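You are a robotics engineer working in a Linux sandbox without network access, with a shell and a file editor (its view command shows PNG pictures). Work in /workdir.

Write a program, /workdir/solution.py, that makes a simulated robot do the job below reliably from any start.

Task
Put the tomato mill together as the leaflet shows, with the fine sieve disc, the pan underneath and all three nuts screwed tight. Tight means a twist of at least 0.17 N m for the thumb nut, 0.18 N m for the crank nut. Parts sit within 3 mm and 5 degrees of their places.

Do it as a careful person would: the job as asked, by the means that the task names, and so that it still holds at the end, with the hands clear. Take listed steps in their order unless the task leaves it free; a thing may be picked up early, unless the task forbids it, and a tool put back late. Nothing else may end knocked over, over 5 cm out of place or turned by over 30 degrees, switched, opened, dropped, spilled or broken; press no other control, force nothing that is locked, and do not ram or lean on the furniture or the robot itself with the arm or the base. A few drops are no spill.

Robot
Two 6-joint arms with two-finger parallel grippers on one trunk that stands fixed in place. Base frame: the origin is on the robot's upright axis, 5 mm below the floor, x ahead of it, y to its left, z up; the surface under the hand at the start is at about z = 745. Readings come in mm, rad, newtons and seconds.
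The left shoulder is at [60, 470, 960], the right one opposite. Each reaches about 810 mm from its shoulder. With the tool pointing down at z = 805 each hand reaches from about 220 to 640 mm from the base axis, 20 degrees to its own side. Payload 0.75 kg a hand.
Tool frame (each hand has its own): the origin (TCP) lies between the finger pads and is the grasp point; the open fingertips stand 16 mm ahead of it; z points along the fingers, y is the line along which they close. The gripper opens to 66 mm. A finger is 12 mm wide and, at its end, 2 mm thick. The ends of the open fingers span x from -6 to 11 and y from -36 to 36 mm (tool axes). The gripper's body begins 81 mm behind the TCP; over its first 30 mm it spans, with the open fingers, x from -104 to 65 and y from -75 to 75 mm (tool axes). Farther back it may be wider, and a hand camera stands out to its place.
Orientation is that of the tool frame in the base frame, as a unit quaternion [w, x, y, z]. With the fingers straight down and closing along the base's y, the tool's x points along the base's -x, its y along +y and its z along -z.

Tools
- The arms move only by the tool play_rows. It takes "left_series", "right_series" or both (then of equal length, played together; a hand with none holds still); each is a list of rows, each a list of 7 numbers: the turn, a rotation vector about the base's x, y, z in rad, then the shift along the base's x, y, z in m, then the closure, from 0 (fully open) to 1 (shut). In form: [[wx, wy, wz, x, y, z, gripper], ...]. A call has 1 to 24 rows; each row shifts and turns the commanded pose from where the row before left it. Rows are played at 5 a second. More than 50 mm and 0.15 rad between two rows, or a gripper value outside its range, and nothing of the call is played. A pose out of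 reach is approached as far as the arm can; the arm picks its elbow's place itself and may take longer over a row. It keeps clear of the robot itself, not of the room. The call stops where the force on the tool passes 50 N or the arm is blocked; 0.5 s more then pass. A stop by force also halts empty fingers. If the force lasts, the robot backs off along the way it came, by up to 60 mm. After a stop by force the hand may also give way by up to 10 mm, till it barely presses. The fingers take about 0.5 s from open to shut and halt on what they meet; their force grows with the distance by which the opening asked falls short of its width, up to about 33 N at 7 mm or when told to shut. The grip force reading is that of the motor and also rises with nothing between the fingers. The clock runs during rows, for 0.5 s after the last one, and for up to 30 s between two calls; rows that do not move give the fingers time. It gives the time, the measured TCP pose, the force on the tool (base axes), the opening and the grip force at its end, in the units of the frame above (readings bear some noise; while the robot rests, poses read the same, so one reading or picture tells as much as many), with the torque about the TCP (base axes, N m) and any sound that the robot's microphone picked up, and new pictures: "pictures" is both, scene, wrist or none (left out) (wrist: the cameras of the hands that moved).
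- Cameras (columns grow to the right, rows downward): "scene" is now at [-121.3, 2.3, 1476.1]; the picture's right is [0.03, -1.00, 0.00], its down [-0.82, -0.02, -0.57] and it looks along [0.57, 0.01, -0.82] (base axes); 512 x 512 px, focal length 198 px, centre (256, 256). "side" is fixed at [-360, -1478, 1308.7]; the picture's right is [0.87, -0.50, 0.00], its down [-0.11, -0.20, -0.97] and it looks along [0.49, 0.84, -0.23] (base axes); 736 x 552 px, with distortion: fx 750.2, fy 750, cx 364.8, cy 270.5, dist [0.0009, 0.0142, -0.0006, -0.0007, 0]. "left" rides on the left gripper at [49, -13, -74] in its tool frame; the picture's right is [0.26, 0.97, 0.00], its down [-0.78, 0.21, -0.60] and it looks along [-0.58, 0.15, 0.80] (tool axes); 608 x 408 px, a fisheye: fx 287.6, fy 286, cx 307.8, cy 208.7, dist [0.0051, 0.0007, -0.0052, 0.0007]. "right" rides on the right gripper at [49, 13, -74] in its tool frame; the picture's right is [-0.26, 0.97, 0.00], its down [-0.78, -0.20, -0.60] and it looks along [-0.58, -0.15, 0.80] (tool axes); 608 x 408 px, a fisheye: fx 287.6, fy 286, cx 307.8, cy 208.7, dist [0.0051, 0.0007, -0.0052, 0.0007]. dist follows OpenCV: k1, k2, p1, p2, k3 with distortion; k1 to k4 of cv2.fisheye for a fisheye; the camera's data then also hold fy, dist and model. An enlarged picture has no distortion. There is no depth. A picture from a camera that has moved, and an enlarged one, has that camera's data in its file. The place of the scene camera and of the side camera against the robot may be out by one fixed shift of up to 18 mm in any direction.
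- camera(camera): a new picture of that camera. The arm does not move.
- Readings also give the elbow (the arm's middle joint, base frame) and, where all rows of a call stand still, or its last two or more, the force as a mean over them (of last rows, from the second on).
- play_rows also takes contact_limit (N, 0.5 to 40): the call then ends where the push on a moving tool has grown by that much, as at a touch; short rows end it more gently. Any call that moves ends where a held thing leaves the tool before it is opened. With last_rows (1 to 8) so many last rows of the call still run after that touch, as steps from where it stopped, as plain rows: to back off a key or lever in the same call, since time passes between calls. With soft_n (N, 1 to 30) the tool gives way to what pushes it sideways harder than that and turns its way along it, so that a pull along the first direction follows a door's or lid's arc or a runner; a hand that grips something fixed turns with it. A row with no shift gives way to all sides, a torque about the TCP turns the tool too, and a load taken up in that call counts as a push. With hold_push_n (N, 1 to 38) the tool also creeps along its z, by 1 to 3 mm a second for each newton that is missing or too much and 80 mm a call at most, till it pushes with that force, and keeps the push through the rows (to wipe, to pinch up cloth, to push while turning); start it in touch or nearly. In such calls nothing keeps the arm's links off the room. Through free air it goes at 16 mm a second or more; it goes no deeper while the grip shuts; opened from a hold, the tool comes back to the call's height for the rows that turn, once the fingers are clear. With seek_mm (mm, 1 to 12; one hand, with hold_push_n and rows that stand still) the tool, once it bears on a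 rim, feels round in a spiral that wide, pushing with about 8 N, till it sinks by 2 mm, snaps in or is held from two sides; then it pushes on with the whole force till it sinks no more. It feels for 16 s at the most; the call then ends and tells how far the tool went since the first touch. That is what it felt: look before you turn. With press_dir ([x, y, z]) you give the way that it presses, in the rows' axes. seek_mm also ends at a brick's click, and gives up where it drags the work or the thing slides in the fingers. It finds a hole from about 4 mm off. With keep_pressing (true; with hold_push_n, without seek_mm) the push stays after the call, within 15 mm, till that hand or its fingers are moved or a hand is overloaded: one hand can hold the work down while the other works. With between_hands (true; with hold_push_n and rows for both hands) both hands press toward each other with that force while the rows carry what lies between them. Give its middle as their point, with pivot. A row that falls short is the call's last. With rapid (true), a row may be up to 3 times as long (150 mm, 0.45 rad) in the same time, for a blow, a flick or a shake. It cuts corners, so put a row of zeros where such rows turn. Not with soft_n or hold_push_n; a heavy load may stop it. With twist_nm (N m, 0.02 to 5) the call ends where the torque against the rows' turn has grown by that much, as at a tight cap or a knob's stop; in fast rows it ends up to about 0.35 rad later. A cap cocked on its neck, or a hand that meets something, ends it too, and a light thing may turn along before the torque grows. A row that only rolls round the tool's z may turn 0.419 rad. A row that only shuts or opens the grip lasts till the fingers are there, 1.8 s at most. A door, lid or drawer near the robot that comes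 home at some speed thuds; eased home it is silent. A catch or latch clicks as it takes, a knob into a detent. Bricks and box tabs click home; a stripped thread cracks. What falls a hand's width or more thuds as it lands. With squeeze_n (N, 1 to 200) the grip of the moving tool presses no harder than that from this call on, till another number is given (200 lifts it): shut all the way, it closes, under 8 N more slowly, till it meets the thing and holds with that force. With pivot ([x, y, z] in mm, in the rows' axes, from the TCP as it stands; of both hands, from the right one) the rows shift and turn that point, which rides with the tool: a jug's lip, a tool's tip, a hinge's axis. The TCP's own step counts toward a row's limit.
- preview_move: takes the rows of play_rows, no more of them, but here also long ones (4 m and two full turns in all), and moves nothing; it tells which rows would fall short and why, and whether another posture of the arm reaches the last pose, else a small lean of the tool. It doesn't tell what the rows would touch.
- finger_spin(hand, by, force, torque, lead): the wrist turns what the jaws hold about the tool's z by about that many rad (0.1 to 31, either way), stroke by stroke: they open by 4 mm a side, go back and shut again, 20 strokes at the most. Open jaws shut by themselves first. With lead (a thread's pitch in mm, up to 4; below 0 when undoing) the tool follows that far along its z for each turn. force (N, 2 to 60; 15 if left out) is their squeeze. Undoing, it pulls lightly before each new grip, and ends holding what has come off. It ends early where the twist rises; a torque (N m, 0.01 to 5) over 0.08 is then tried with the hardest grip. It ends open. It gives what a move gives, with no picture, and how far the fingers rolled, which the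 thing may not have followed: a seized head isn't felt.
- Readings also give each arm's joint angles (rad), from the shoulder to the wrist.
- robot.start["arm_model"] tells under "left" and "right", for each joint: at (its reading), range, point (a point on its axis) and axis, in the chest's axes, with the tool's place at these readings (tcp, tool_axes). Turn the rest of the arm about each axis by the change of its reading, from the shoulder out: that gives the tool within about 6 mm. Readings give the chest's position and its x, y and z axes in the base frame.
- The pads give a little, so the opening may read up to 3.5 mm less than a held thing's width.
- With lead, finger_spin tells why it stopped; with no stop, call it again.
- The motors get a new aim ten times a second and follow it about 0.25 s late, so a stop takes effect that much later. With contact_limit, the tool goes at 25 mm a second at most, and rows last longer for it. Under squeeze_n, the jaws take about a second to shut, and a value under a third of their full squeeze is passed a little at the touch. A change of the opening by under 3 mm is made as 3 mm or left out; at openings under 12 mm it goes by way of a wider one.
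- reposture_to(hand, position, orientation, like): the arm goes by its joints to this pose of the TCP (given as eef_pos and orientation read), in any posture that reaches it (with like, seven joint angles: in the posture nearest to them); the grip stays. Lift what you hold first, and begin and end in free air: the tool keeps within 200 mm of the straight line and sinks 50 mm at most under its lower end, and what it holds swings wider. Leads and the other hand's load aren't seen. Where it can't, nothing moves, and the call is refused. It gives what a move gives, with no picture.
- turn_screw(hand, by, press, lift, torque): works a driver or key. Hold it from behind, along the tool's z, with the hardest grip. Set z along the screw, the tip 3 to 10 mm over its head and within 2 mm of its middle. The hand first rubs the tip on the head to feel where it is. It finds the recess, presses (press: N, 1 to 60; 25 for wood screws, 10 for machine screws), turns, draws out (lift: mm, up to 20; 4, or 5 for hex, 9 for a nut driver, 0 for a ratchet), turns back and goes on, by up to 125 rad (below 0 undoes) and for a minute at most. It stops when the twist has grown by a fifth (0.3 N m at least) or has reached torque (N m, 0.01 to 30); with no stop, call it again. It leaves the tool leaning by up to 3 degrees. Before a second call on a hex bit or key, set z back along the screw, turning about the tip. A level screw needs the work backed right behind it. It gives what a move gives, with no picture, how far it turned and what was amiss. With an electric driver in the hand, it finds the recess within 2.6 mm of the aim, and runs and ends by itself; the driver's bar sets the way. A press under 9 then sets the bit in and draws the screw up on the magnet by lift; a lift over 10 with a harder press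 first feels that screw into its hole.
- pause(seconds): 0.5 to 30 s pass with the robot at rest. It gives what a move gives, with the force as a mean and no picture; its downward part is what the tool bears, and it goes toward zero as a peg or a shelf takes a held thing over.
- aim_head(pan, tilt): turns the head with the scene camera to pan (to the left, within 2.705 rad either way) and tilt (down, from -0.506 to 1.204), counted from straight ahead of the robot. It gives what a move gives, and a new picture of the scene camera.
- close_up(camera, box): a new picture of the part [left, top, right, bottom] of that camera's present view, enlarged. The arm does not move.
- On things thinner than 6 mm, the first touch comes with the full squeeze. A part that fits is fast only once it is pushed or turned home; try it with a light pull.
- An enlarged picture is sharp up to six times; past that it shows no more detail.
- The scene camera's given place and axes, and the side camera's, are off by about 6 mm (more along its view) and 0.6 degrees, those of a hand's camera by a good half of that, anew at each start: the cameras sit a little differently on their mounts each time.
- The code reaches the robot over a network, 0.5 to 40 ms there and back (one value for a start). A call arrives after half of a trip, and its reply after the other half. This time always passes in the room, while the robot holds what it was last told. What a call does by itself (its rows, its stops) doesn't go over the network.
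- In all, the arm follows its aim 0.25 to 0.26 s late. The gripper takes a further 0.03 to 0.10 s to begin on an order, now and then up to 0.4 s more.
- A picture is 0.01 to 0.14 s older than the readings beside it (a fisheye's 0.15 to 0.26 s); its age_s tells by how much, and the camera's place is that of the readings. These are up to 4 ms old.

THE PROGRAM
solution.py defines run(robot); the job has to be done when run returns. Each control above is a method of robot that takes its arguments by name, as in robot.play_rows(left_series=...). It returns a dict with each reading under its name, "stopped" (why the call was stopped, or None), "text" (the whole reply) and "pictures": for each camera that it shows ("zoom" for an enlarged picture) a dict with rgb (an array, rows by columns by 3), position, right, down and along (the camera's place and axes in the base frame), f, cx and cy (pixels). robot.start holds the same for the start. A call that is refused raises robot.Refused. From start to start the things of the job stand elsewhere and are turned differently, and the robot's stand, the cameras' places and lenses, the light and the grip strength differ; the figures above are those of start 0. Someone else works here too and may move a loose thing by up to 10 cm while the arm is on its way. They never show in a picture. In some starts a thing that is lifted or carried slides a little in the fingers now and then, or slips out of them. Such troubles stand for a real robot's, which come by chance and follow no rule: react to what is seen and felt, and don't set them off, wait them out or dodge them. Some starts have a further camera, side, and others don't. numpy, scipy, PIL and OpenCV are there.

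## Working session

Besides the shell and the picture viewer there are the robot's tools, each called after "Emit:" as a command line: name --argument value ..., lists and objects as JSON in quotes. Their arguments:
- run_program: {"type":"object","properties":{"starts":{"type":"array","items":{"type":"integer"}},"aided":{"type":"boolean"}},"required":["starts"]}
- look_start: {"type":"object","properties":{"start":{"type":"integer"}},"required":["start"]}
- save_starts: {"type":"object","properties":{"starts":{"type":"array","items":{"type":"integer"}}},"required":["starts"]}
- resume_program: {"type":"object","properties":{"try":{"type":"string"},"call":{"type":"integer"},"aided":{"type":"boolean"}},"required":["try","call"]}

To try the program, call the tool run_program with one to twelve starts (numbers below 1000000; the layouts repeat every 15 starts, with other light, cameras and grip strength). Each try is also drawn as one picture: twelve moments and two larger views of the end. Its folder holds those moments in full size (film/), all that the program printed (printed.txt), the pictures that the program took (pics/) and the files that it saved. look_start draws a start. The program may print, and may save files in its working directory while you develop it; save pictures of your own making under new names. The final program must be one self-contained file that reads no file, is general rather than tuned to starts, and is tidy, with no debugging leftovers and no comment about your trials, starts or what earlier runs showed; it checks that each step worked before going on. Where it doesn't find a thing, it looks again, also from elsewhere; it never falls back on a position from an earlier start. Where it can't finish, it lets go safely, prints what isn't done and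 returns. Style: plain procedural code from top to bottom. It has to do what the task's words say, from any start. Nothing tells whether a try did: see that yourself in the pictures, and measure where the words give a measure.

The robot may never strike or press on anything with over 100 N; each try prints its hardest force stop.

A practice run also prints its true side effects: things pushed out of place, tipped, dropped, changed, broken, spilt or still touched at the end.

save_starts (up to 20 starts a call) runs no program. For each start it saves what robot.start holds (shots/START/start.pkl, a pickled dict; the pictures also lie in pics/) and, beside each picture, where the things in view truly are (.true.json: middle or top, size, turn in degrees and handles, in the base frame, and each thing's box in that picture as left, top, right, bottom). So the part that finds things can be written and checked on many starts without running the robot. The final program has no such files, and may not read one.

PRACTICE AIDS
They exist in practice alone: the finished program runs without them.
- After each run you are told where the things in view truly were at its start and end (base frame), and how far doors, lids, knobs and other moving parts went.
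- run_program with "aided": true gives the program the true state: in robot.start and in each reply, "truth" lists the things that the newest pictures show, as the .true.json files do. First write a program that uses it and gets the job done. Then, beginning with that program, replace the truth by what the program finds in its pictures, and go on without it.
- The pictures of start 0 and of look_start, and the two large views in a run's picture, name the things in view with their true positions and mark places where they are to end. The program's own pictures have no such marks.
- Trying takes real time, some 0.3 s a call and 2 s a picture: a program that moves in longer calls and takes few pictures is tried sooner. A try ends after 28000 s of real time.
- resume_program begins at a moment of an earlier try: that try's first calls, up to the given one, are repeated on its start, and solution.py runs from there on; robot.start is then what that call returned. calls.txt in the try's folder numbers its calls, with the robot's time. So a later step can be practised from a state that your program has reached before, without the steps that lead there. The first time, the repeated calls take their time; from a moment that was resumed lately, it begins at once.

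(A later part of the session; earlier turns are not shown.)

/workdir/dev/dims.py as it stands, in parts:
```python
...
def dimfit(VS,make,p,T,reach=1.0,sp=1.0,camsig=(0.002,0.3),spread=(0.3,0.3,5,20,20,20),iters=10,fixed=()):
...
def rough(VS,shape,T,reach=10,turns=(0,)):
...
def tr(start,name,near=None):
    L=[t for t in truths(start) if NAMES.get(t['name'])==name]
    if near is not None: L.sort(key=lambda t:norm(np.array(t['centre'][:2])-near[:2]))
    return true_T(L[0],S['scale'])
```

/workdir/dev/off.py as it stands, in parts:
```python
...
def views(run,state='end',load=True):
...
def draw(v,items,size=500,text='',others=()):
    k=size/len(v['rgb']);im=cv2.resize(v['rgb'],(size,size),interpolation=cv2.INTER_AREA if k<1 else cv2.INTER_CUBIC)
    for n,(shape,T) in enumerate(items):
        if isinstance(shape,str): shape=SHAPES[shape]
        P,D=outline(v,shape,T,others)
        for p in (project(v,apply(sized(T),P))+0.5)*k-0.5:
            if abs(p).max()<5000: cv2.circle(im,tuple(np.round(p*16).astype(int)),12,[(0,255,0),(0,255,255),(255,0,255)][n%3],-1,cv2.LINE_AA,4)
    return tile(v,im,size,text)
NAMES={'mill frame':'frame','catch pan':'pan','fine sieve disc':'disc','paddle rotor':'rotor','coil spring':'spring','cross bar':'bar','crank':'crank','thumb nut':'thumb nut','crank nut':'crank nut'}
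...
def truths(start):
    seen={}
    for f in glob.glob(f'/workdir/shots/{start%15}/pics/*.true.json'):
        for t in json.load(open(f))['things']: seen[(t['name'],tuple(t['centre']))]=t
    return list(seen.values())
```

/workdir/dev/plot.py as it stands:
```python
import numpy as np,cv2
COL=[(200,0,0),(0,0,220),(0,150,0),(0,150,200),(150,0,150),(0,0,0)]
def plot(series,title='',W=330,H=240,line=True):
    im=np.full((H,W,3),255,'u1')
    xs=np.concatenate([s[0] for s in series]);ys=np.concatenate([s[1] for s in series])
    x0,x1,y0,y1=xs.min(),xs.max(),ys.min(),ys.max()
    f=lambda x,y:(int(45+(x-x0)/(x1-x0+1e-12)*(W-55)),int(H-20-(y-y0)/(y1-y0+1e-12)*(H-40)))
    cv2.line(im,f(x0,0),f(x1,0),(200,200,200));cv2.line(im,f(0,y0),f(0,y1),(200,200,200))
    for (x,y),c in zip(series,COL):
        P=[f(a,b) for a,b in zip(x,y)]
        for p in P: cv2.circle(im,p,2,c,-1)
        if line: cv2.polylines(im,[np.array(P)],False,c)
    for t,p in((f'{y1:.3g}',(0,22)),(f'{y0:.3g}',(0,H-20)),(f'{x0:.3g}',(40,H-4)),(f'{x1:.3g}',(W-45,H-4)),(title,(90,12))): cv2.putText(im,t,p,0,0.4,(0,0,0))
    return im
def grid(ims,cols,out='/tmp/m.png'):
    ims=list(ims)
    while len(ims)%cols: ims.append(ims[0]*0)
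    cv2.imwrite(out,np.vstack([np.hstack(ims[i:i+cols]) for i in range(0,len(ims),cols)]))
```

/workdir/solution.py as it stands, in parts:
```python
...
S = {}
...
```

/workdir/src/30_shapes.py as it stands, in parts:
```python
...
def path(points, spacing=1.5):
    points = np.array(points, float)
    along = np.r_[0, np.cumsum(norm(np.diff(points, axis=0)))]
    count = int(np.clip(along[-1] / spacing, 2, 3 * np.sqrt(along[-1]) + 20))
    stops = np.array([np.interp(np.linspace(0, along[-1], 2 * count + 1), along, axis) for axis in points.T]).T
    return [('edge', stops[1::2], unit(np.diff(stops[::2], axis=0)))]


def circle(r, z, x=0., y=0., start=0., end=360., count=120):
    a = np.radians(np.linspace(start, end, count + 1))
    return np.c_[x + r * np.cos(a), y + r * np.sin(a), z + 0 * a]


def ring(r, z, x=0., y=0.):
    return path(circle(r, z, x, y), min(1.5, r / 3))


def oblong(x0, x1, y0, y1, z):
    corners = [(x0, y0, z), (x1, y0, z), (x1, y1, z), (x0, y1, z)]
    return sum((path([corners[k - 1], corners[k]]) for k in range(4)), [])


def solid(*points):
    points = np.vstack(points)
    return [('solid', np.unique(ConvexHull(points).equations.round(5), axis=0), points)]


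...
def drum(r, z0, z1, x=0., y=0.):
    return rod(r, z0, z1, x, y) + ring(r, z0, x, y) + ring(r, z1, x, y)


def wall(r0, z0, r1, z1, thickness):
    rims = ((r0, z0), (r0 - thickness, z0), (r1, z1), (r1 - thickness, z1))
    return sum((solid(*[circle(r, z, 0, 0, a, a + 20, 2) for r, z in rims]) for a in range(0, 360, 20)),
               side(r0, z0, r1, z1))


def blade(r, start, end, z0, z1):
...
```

View /tmp/m.png

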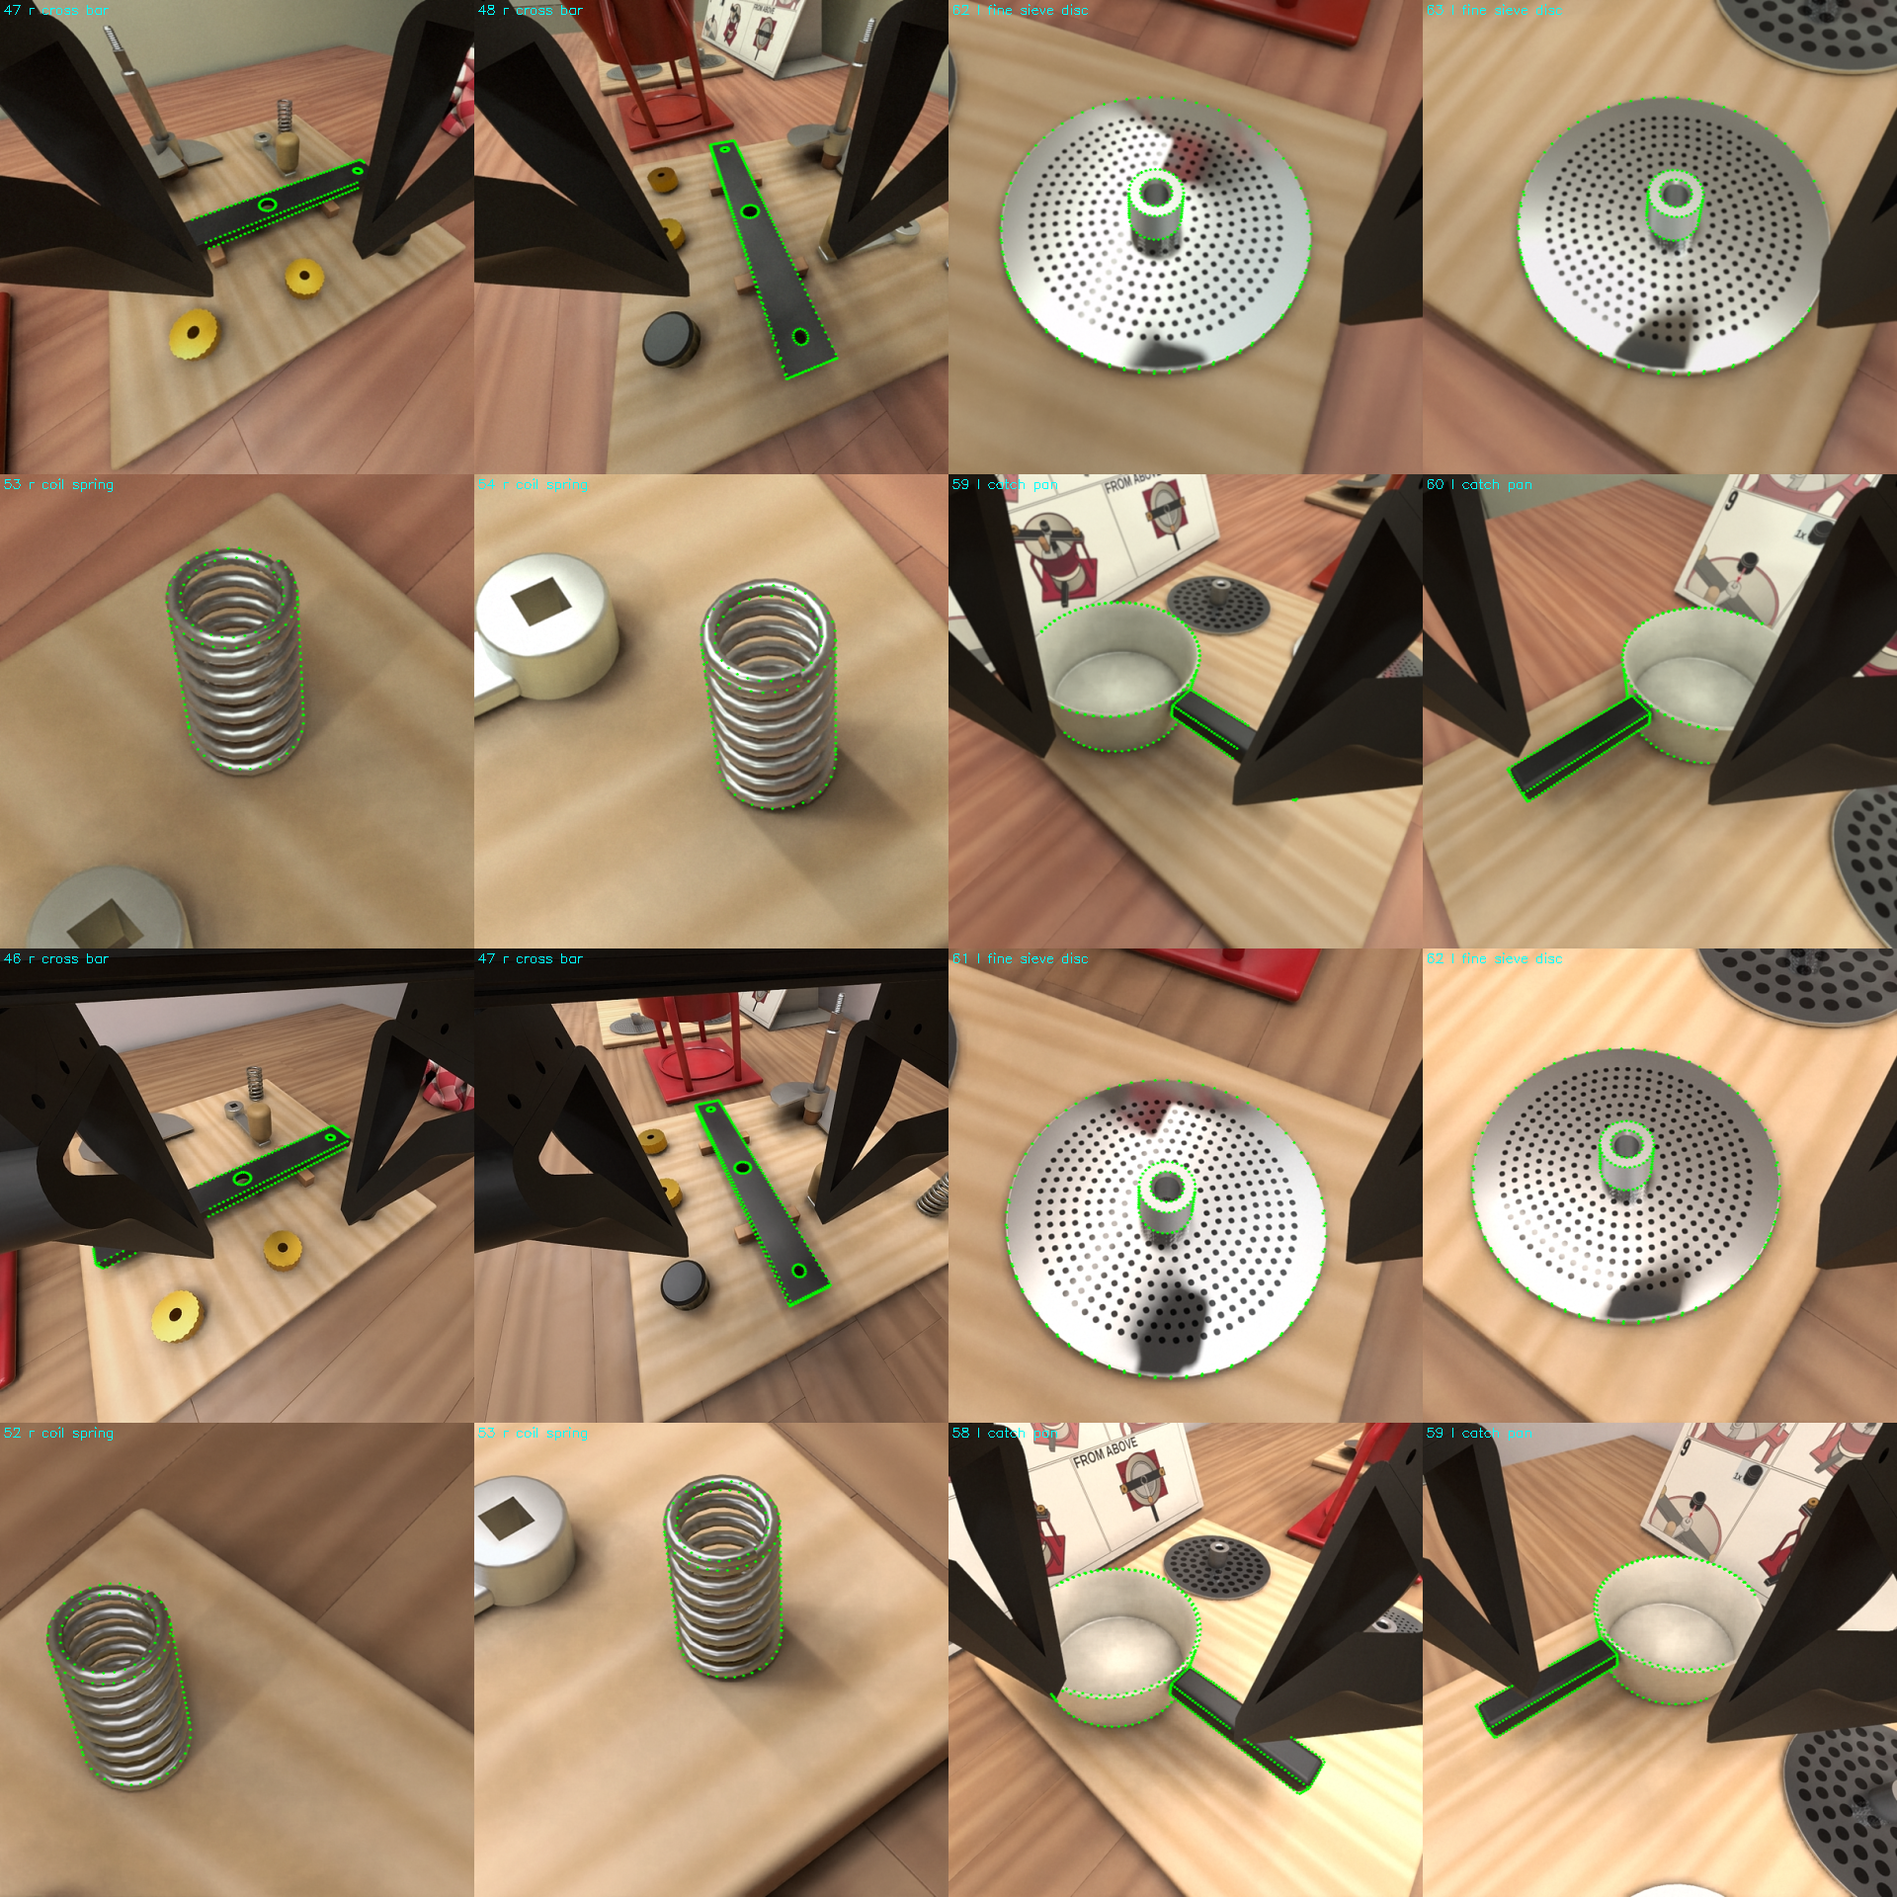

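```bash
cd /workdir && cat > /tmp/a.py <<'E'
exec(open('dev/off.py').read());exec(open('dev/dims.py').read())
ims=[]
for run,st in(('9_0',0),('9_5',5)):
    V=views(run);S['scale']=[t for t in truths(st) if t['name']=='mill frame'][0]['size'][0]/201
    def go(tag,make,p,**k):
        n=NAMES[tag];print(tag)
        VS=[v for v in V if v['tag']==tag]
        if n=='frame': VS+=[V[i] for i in (2,3,5,12,13,15,28)]
        T=rough(VS[:3],make(**p),tr(st,n))
        p,T,W,sh=dimfit(VS,make,p,T,**k)
        if st==0: ims.extend(draw(v,[(sh,T)],620) for v in (W[1:3] if n!='frame' else (W[1],W[5])))
    go('paddle rotor',lambda rh,zh0,zh,rs,zs,q,zq,rt,h,R,a0,a1,b0,b1:drum(rh,zh0,zh)+rod(rs,zh,zs)+ring(rs,zs)+box(-q,q,-q,q,zs+1,zq)+rod(rt,zq,h-1)+ring(rt-.6,h)+blade(R,a0,a1,b0,b1),dict(rh=10,zh0=14,zh=33.1,rs=5.6,zs=78.2,q=4,zq=89.1,rt=3,h=100,R=46,a0=-90,a1=180,b0=2,b1=28),reach=2.5,sp=3,fixed=['h'],spread=(.3,.3,.3,20,20,1))
    go('crank',lambda r,h,q,L,w,z0,z1,rk,k0,k1,xk:drum(r,0.3,h-.5)+oblong(-q,q,-q,q,h)+box(-L,-10,-w,w,z0,z1)+rod(rk,k0,k1,-xk),dict(r=10.4,h=10,q=4.1,L=66,w=7.4,z0=.3,z1=4.2,rk=10.4,k0=10,k1=33,xk=58),reach=1.5,sp=2)
    go('mill frame',lambda X,Y,t,s0,s1,sz,rb,zb,rl,zl,R,Ri,H,lx,ly,lr,ew,el,e0,e1,sy,sh:box(-X,X,-Y,Y,1,t)+ring(s0,sz)+ring(s1,sz)+ring(rb,zb)+ring(rl,zl)+wall(rb,zb,rb,89,3)+wall(rb,89,R,H,3)+ring(R,H)+ring(Ri,H)+sum((rod(lr,8,95,lx*i,ly*j) for i in(-1,1) for j in(-1,1)),[])+sum((box(-ew,ew,75*j,el*j,e0,e1)+rod(3,e1,sh-1,0,sy*j)+ring(2.4,sh,0,sy*j) for j in(-1,1)),[]),
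       dict(X=76,Y=80,t=7.1,s0=51,s1=54.5,sz=11,rb=55,zb=69,rl=46,zl=72,R=74,Ri=71,H=146.1,lx=42,ly=64,lr=4.5,ew=12.1,el=100.4,e0=138,e1=146,sy=87.3,sh=165.1),reach=3,sp=3)
grid(ims,3)
E
python3 /tmp/a.py | sed 's/np.float64//g; s/array//g; s/tilt 0.0 (0.0 0.0)//g' | grep -v scans
```

```text
paddle rotor
  rough [616.4 -200.1 756.8 yaw -9.0 ] truth [616.0 -200.0 759.0 yaw -9.0 ]
rh=10.37(0.1) zh0=14.21(0.5) zh=33.01(0.4) rs=5.67(0.0) zs=78.40(0.2) q=3.23(0.0) zq=89.87(0.2) rt=2.87(0.1) h=100.00(0.0) R=46.41(0.2) a0=-89.17(0.3) a1=189.94(0.3) b0=1.21(0.6) b1=29.13(0.4) [616.0 -200.3 757.6 yaw -9.0 tilt 0.3 (0.2 0.2)] [0.86 0.83 0.89]
  cam effect [([-0. , -0.2, -0.2]), ([-0.1,  0. ,  0.1]), ([0.4, 0. , 0.1])]
crank
  rough [605.8 -294.6 755.4 yaw -9.0 ] truth [606.6 -294.5 755.0 yaw -9.0 ]
r=10.07(0.1) h=12.30(0.3) q=3.51(0.1) L=65.08(0.3) w=6.15(0.1) z0=0.92(0.3) z1=5.09(0.3) rk=10.34(0.1) k0=10.00(2.0) k1=33.00(2.0) xk=58.02(0.3) [605.7 -294.6 753.3 yaw -9.0 tilt 0.4 (0.1 0.4)] [0.85 0.8  0.77]
  cam effect [([-0.1, -0.4,  0. ]), ([-0.2,  0. ,  0.1]), ([ 0.4, -0.1, -0.2])]
mill frame
  rough [500.6 20.6 742.8 yaw 1.0 ] truth [499.0 21.0 745.0 yaw 1.0 ]
X=73.62(0.1) Y=82.44(0.1) t=10.95(0.3) s0=52.19(0.1) s1=55.70(0.1) sz=12.61(0.3) rb=54.96(0.1) zb=72.35(0.3) rl=44.11(0.1) zl=73.97(0.3) R=74.96(0.1) Ri=71.31(0.1) H=147.93(0.3) lx=42.23(0.2) ly=65.04(0.2) lr=3.79(0.1) ew=11.91(0.1) el=100.47(0.1) e0=140.27(0.3) e1=147.14(0.3) sy=87.40(0.1) sh=166.28(0.3) [500.1 20.9 742.8 yaw 0.8 ] [0.7  0.61 0.59 0.63 0.65 0.11 0.67 0.68 0.37 0.6 ]
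  cam effect [([ 0.4, -0.4,  0.1]), ([-0.2, -0.1,  0. ]), ([-0.2, -0. ,  0.1]), ([ 0.4,  0.4, -0.4]), ([ 0. ,  0.1, -0.2]), ([-0.5, -0.1, -0.4]), ([-0. ,  0.2,  0.1]), ([-0.5,  0.2, -0.1]), ([-0.5,  0.3, -0.2]), ([-0. ,  0.3,  0.1])]
paddle rotor
  rough [566.6 -281.8 750.3 yaw -11.0 ] truth [564.0 -278.0 752.0 yaw -11.0 ]
rh=10.41(0.1) zh0=13.47(0.5) zh=32.34(0.4) rs=5.68(0.0) zs=77.71(0.2) q=3.24(0.0) zq=89.34(0.2) rt=2.62(0.1) h=100.00(0.0) R=46.47(0.2) a0=-88.57(0.3) a1=190.25(0.3) b0=0.30(0.6) b1=28.43(0.4) [566.1 -282.0 752.0 yaw -11.0 tilt 0.3 (0.1 0.3)] [0.86 0.83 0.9 ]
  cam effect [([0.3, 0.2, 0.1]), ([-0.2, -0.1,  0.1]), ([ 0.3, -0.3, -0.1])]
crank
  rough [552.9 -380.9 749.5 yaw -11.0 ] truth [550.7 -375.8 747.0 yaw -11.0 ]
r=10.11(0.1) h=12.28(0.3) q=3.58(0.1) L=65.32(0.3) w=6.24(0.1) z0=1.09(0.3) z1=4.35(0.3) rk=10.38(0.1) k0=10.00(2.0) k1=33.00(2.0) xk=58.23(0.3) [553.3 -380.8 747.0 yaw -10.5 tilt 0.6 (-0.0 0.6)] [0.78 0.72 0.75]
  cam effect [([-0.1, -0. ,  0.1]), ([-0.2, -0.2, -0. ]), ([ 0.3, -0.3, -0.2])]
mill frame
  rough [523.4 -72.3 737.2 yaw -8.0 ] truth [523.0 -68.0 737.0 yaw -8.0 ]
X=76.72(0.1) Y=82.06(0.1) t=10.50(0.3) s0=50.84(0.1) s1=54.51(0.1) sz=9.83(0.3) rb=55.18(0.1) zb=73.58(0.3) rl=44.27(0.1) zl=74.49(0.3) R=74.98(0.1) Ri=71.25(0.1) H=149.05(0.3) lx=41.42(0.2) ly=66.42(0.1) lr=4.07(0.1) ew=12.00(0.1) el=100.46(0.1) e0=141.42(0.3) e1=148.03(0.3) sy=87.27(0.1) sh=167.34(0.3) [524.1 -72.9 734.6 yaw -8.1 tilt 0.0 (0.0 -0.0)] [0.66 0.59 0.56 0.57 0.6  0.47 0.62 0.56 0.35 0.58]
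  cam effect [([ 0.1,  0.2, -0.2]), ([-0.2,  0.1, -0.1]), ([ 0.2, -0.4,  0. ]), ([-0.5, -0.4,  0.3]), ([-0.4,  0. , -0.2]), ([-0.4, -0.2, -0.1]), ([0.1, 0.3, 0.2]), ([0.1, 0.9, 0.2]), ([0.2, 0.2, 0.5]), ([0. , 0.4, 0.2])]
```

View /tmp/m.png

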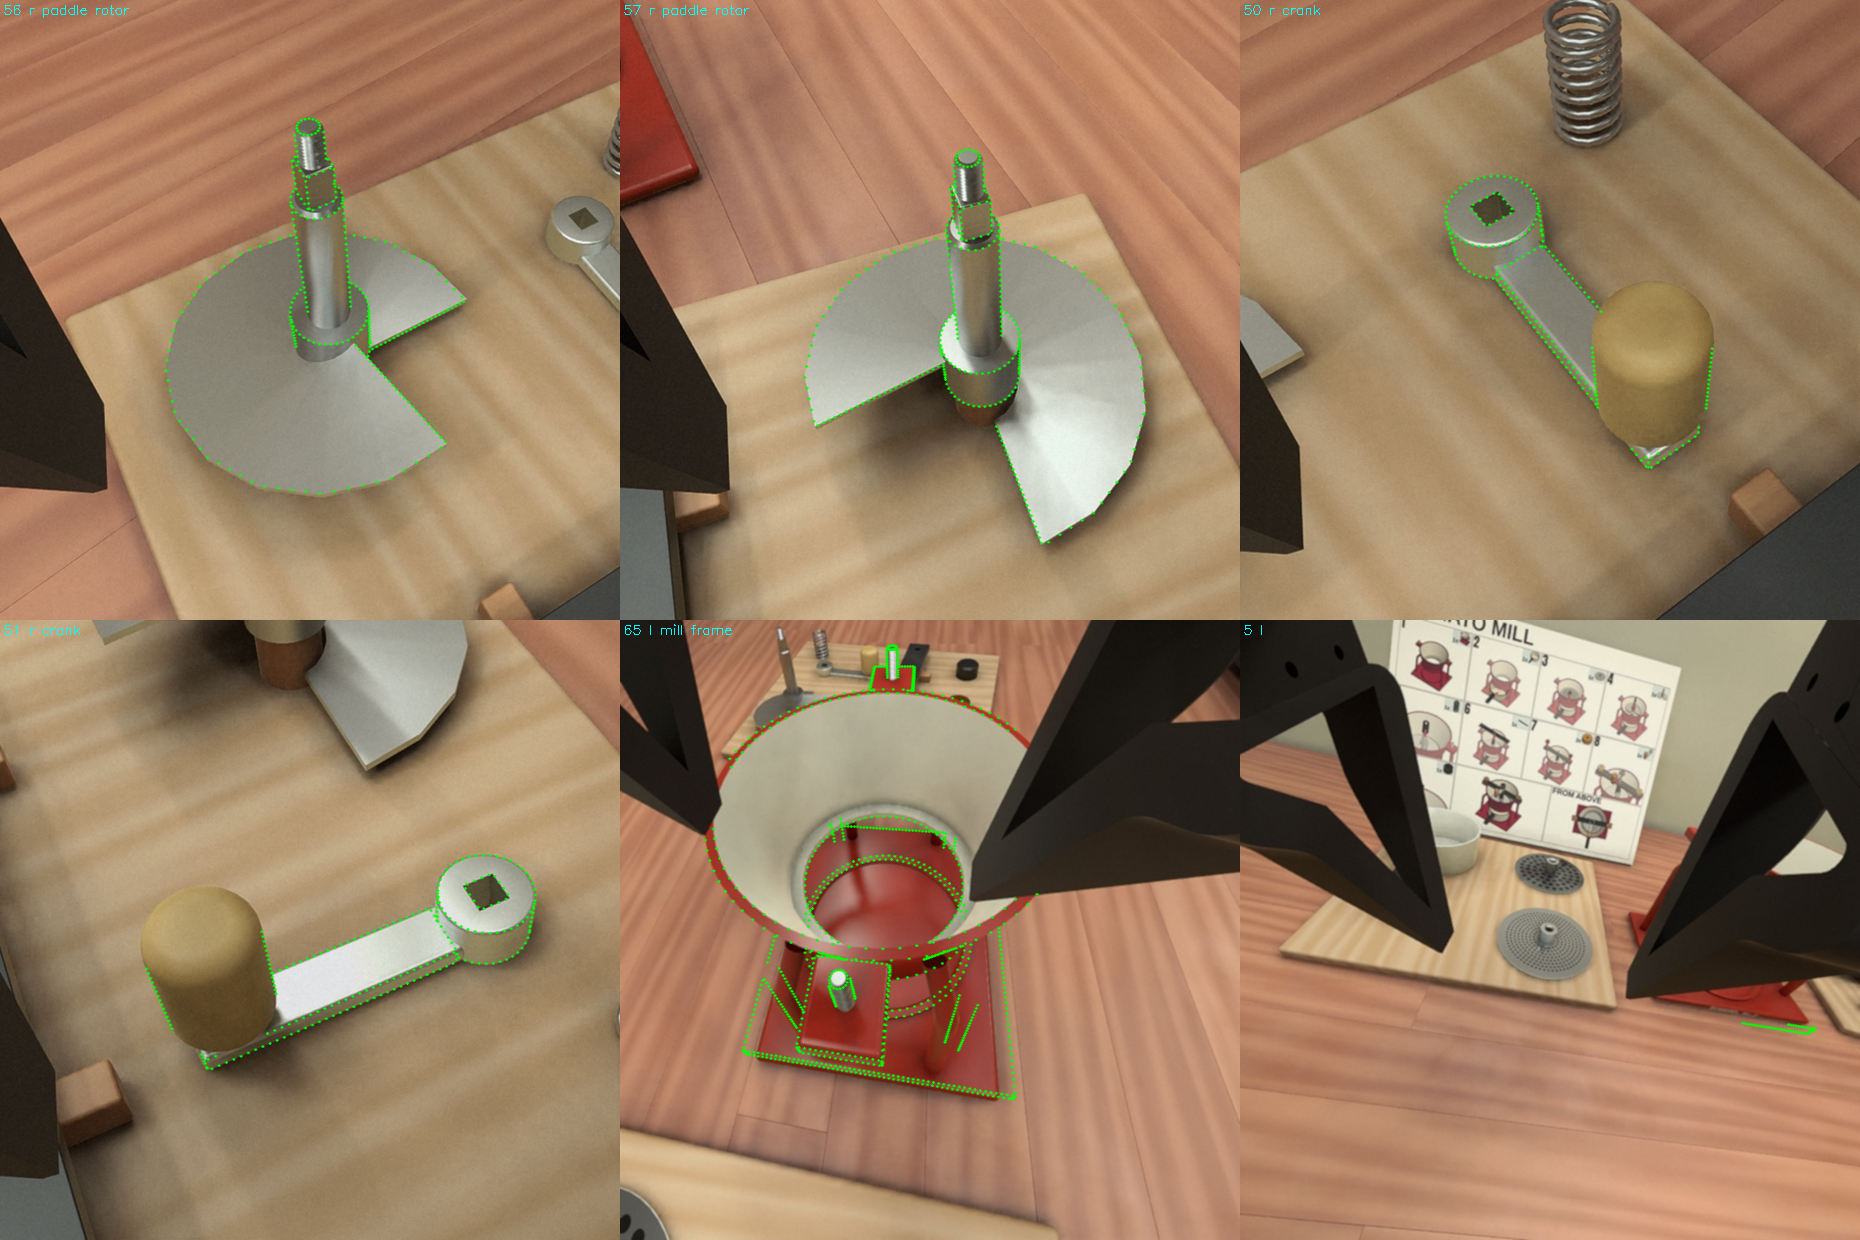

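```bash
cd /workdir && cat > /tmp/a.py <<'E'
exec(open('dev/off.py').read());exec(open('dev/dims.py').read())
ims=[]
for run,st in(('9_0',0),('9_5',5)):
    V=views(run);S['scale']=[t for t in truths(st) if t['name']=='mill frame'][0]['size'][0]/201
    def go(tag,make,p,**k):
        n=NAMES[tag];print(tag)
        VS=[v for v in V if v['tag']==tag]
        if n=='frame': VS+=[V[i] for i in (28,2,3,12,13,48-st//5)]
        T=rough(VS[:3],make(**p),tr(st,n));T[2,3]=S['table']
        p,T,W,sh=dimfit(VS,make,p,T,**k)
        ims.extend(draw(v,[(sh,T)],620) for v in (W[1+st//5],W[3],W[-1]))
    go('mill frame',lambda X,Y,t0,t,s0,s1,sz,rb,zb,rl,zl,R,Ri,H,lx,ly,lr,ew,el,e0,e1,sy,sh,sr,st,rw:box(-X,X,-Y,Y,t0,t)+ring(s0,sz)+ring(s1,sz)+ring(rb,zb)+ring(rl,zl)+ring(rw,zl)+wall(rb,zb,rb,89,3)+wall(rb,89,R,H,3)+ring(R,H)+ring(Ri,H)+sum((rod(lr,8,95,lx*i,ly*j) for i in(-1,1) for j in(-1,1)),[])+sum((box(-ew,ew,75*j,el*j,e0,e1)+rod(sr,e1,sh-1,0,sy*j)+ring(st,sh,0,sy*j) for j in(-1,1)),[]),
       dict(X=66,Y=82,t0=1,t=8.1,s0=51,s1=54.5,sz=11,rb=55,zb=70,rl=44.2,zl=72,R=75,Ri=71.3,H=146.1,lx=30,ly=72,lr=4.5,ew=12.1,el=100.4,e0=138.5,e1=145.5,sy=87.3,sh=164.6,sr=3,st=2.4,rw=51),reach=3,sp=3,spread=(.3,.3,3,20,20,.01))
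grid(ims,3)
E
python3 /tmp/a.py | sed 's/np.float64//g; s/array//g; s/tilt 0.0 (0.0 0.0)//g' | grep -v scans
```

```text
mill frame
  rough [500.3 20.9 744.7 yaw 1.0 ] truth [499.0 21.0 745.0 yaw 1.0 ]
X=65.69(0.1) Y=84.87(0.1) t0=1.56(0.3) t=6.54(0.2) s0=52.35(0.1) s1=52.35(0.1) sz=9.23(0.3) rb=55.26(0.1) zb=70.65(0.3) rl=44.15(0.1) zl=71.83(0.3) R=75.03(0.1) Ri=71.36(0.1) H=145.46(0.2) lx=33.14(0.1) ly=74.03(0.1) lr=4.28(0.0) ew=11.89(0.1) el=100.61(0.1) e0=137.82(0.2) e1=144.70(0.2) sy=87.39(0.1) sh=164.42(0.2) sr=2.84(0.0) st=1.96(0.1) rw=52.24(0.4) [499.9 20.9 745.1 yaw 0.7 tilt 0.1 (0.1 0.0)] [0.77 0.66 0.81 0.8  0.8  0.85 0.84 0.84 0.9 ]
  cam effect [([ 0.5, -0.4,  0.2]), ([-0.1, -0.5, -0.1]), ([ 0. , -0. ,  0.1]), ([0.1, 0.3, 0.1]), ([-0.2,  0.4, -0.4]), ([-0.1,  0.2, -0.1]), ([-0.4,  0.1,  0.1]), ([-0.1,  0.5,  0.2]), ([-0.5,  0.1,  0.2])]
mill frame
  rough [524.2 -73.1 736.8 yaw -8.0 ] truth [523.0 -68.0 737.0 yaw -8.0 ]
X=66.03(0.1) Y=85.23(0.1) t0=3.27(0.2) t=6.53(0.2) s0=51.37(0.1) s1=54.07(0.1) sz=7.55(0.3) rb=55.46(0.1) zb=71.03(0.3) rl=44.29(0.1) zl=71.31(0.3) R=74.92(0.1) Ri=71.19(0.1) H=146.05(0.2) lx=33.14(0.1) ly=73.90(0.1) lr=4.36(0.0) ew=11.99(0.1) el=100.45(0.1) e0=138.45(0.2) e1=145.04(0.2) sy=87.35(0.1) sh=164.34(0.2) sr=2.64(0.1) st=2.56(0.1) rw=51.01(0.2) [524.4 -72.9 737.9 yaw -8.1 tilt 0.1 (-0.1 0.0)] [0.69 0.71 0.74 0.79 0.81 0.7  0.82 0.77 0.86]
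  cam effect [([-0. ,  0.1, -0.3]), ([-0.2, -0.1, -0.3]), ([ 0.1, -0.5, -0.1]), ([0. , 0.2, 0. ]), ([-0.3,  0.2, -0.1]), ([-0.5,  0.1, -0.3]), ([0.2, 0.4, 0.1]), ([-0.3,  0.3,  0.2]), ([-0.4,  0.2,  0.1])]
```

View /tmp/m.png

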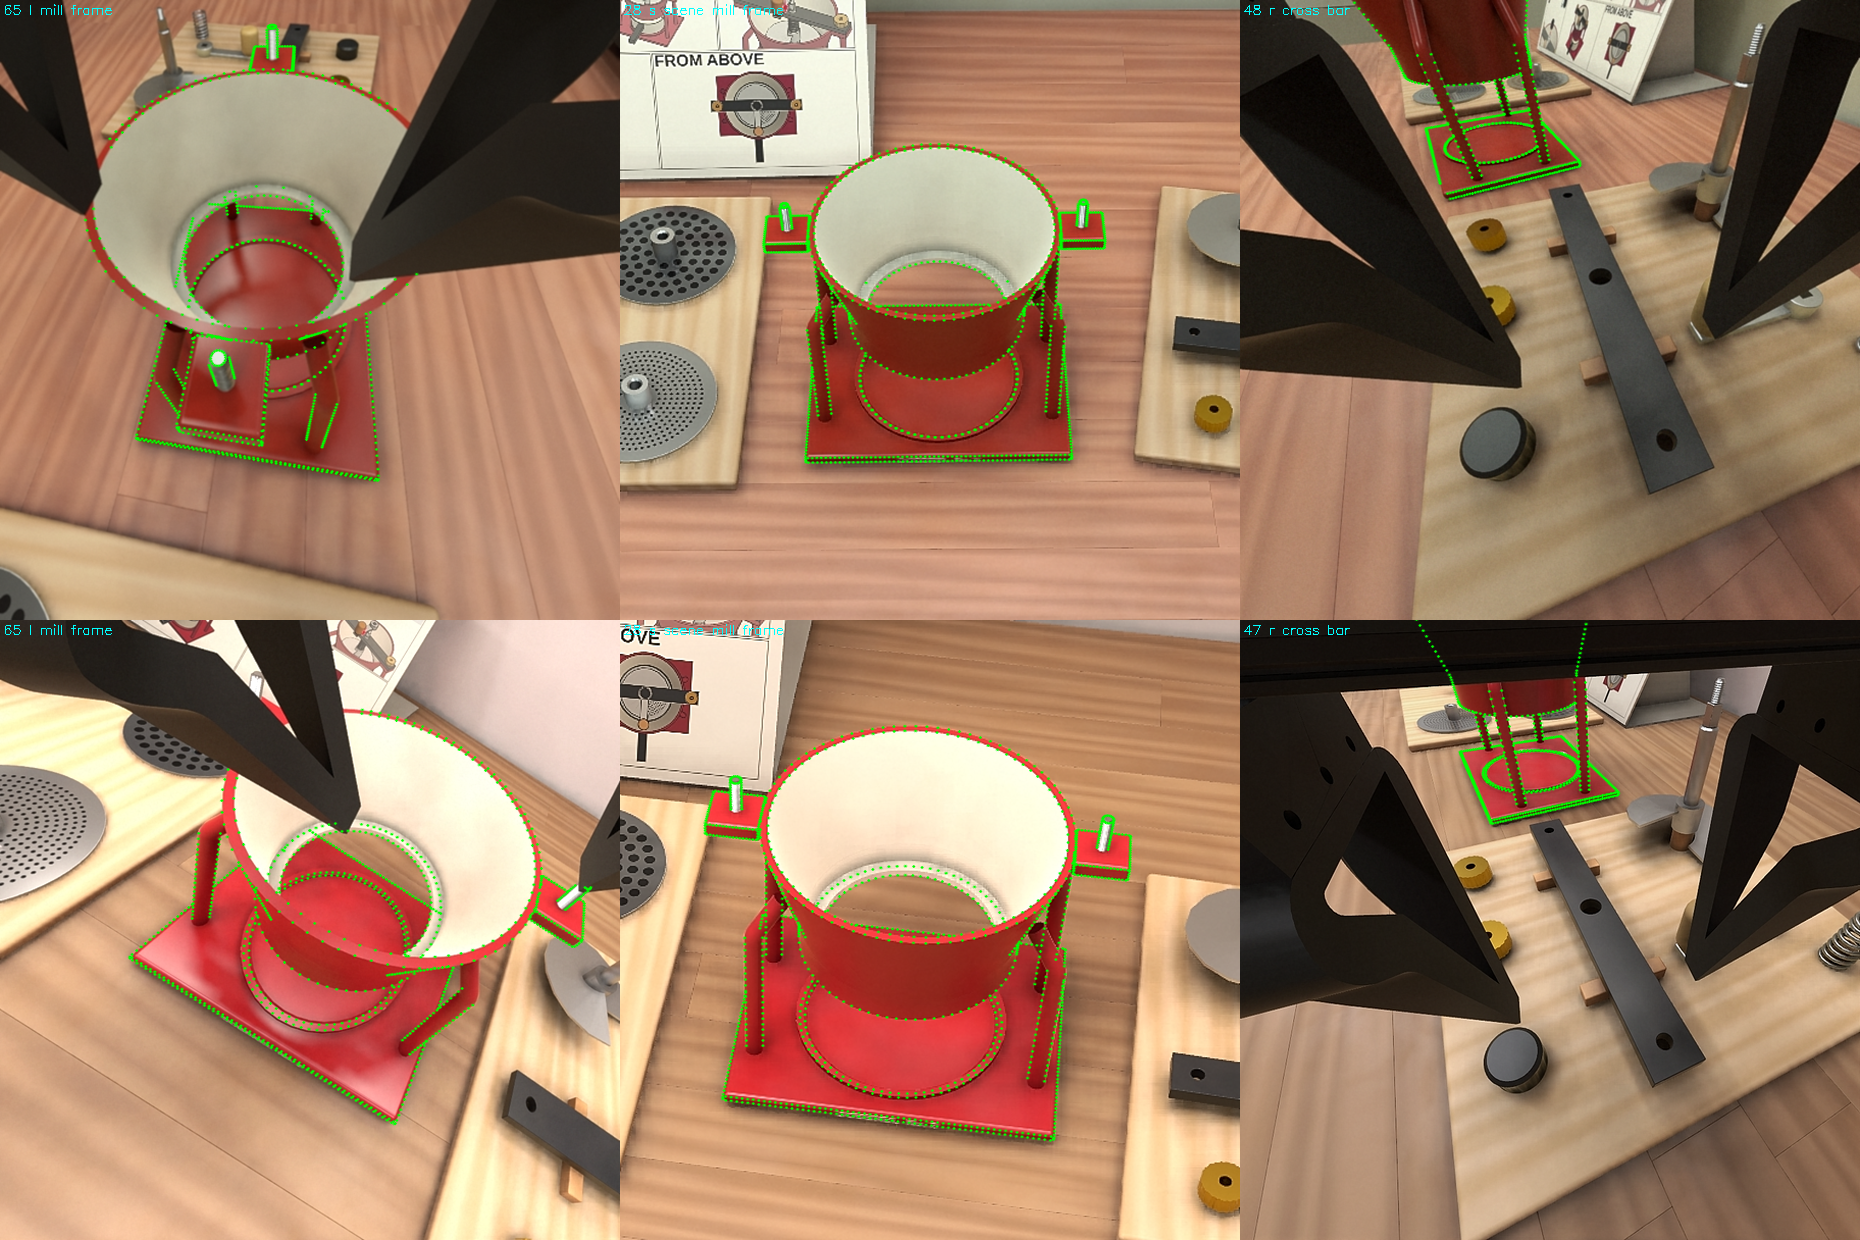

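```bash
cd /workdir && cat > src/31_parts.py <<'E'
# Each thing stands on its origin, with x pointing away from its front; sizes are scaled to what is seen.
STUD = 87.35
SHAPES = {
    'frame': box(-66, 66, -85, 85, 1.3, 6.6) + ring(51.8, 9) + ring(55.3, 70.6) + ring(44.2, 71.8)
    + wall(55.3, 70.6, 55.3, 89, 3.5) + wall(55.3, 89, 75, 145.6, 3.7) + ring(75, 145.6) + ring(71.3, 145.6)
    + sum((rod(4.3, 8, 95, 33.1 * i, 74 * j) for i in (-1, 1) for j in (-1, 1)), [])
    + sum((box(-12, 12, 75 * j, 100.5 * j, 138.2, 145) + rod(2.8, 145, 163.4, 0, STUD * j)
           + ring(2.2, 164.4, 0, STUD * j) for j in (-1, 1)), []),
    'pan': wall(48.3, 2.5, 51.8, 41, 2) + ring(52.2, 43.2) + ring(48.3, 2.4) + box(-127.5, -53, -7.9, 7.9, 30, 39.7)
    + solid(circle(48, 0, count=18), circle(48, 2, count=18)),
    'disc': rod(50.8, 0, 2) + ring(50.8, 1.6) + drum(8.55, 2, 17.2) + ring(5, 17.2),
    'rotor': drum(10.4, 13.7, 32.6) + rod(5.67, 32.6, 78) + ring(5.67, 78) + box(-3.25, 3.25, -3.25, 3.25, 79, 89.6)
    + rod(2.75, 89.6, 99) + ring(2.2, 100) + blade(46.4, -89, 190, 0.8, 28.8),
    'spring': rod(8.85, 1.5, 31) + ring(8.85, 31) + ring(7.05, 31) + ring(8.85, 1.5),
    'bar': box(-12.25, 12.25, -100.6, 100.6, 0.3, 7.4) + ring(6.3, 7.4) + ring(3.55, 7.4, 0, STUD)
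    + ring(3.55, 7.4, 0, -STUD),
    'thumb nut': drum(11.8, 3.7, 13.2) + ring(3.1, 13.2),
    'crank': drum(10.1, 0, 11.2) + oblong(-3.55, 3.55, -3.55, 3.55, 11.7) + box(-65.2, -10, -6.2, 6.2, 0.4, 4.2)
    + rod(10.35, 8, 32, -58.1),
    'crank nut': drum(12.35, 0, 14.3) + ring(10.45, 16.2),
}


E
cat > /tmp/a.py <<'E'
exec(open('dev/off.py').read());exec(open('dev/dims.py').read())
ims=[]
for run,st in(('9_0',0),('9_5',5)):
    V=views(run);S['scale']=1
    for v in [v for v in V if v['tag']=='fingers'][:3]:
        T,g=v['hands'][1]
        sh=[]
        for w in(-1,1):
            y=w*g/2
            sh+=path([(-6,y,-20),(-6,y,16),(6,y,16),(6,y,-20)])+path([(-6,y,0),(6,y,0)])+path([(6,y,16),(6,y+2*w,16),(24,y+38*w,-60)])+path([(6,y,16),(24,y,-60)])+path([(-6,y,16),(-16,y,-60)])
        ims.append(draw(dict(v,hands=[]),[(sh,T),(drum(11.8,6,15.5),T)],620))
grid(ims,3)
E
python3 /tmp/a.py
```

```text
(no output)
```

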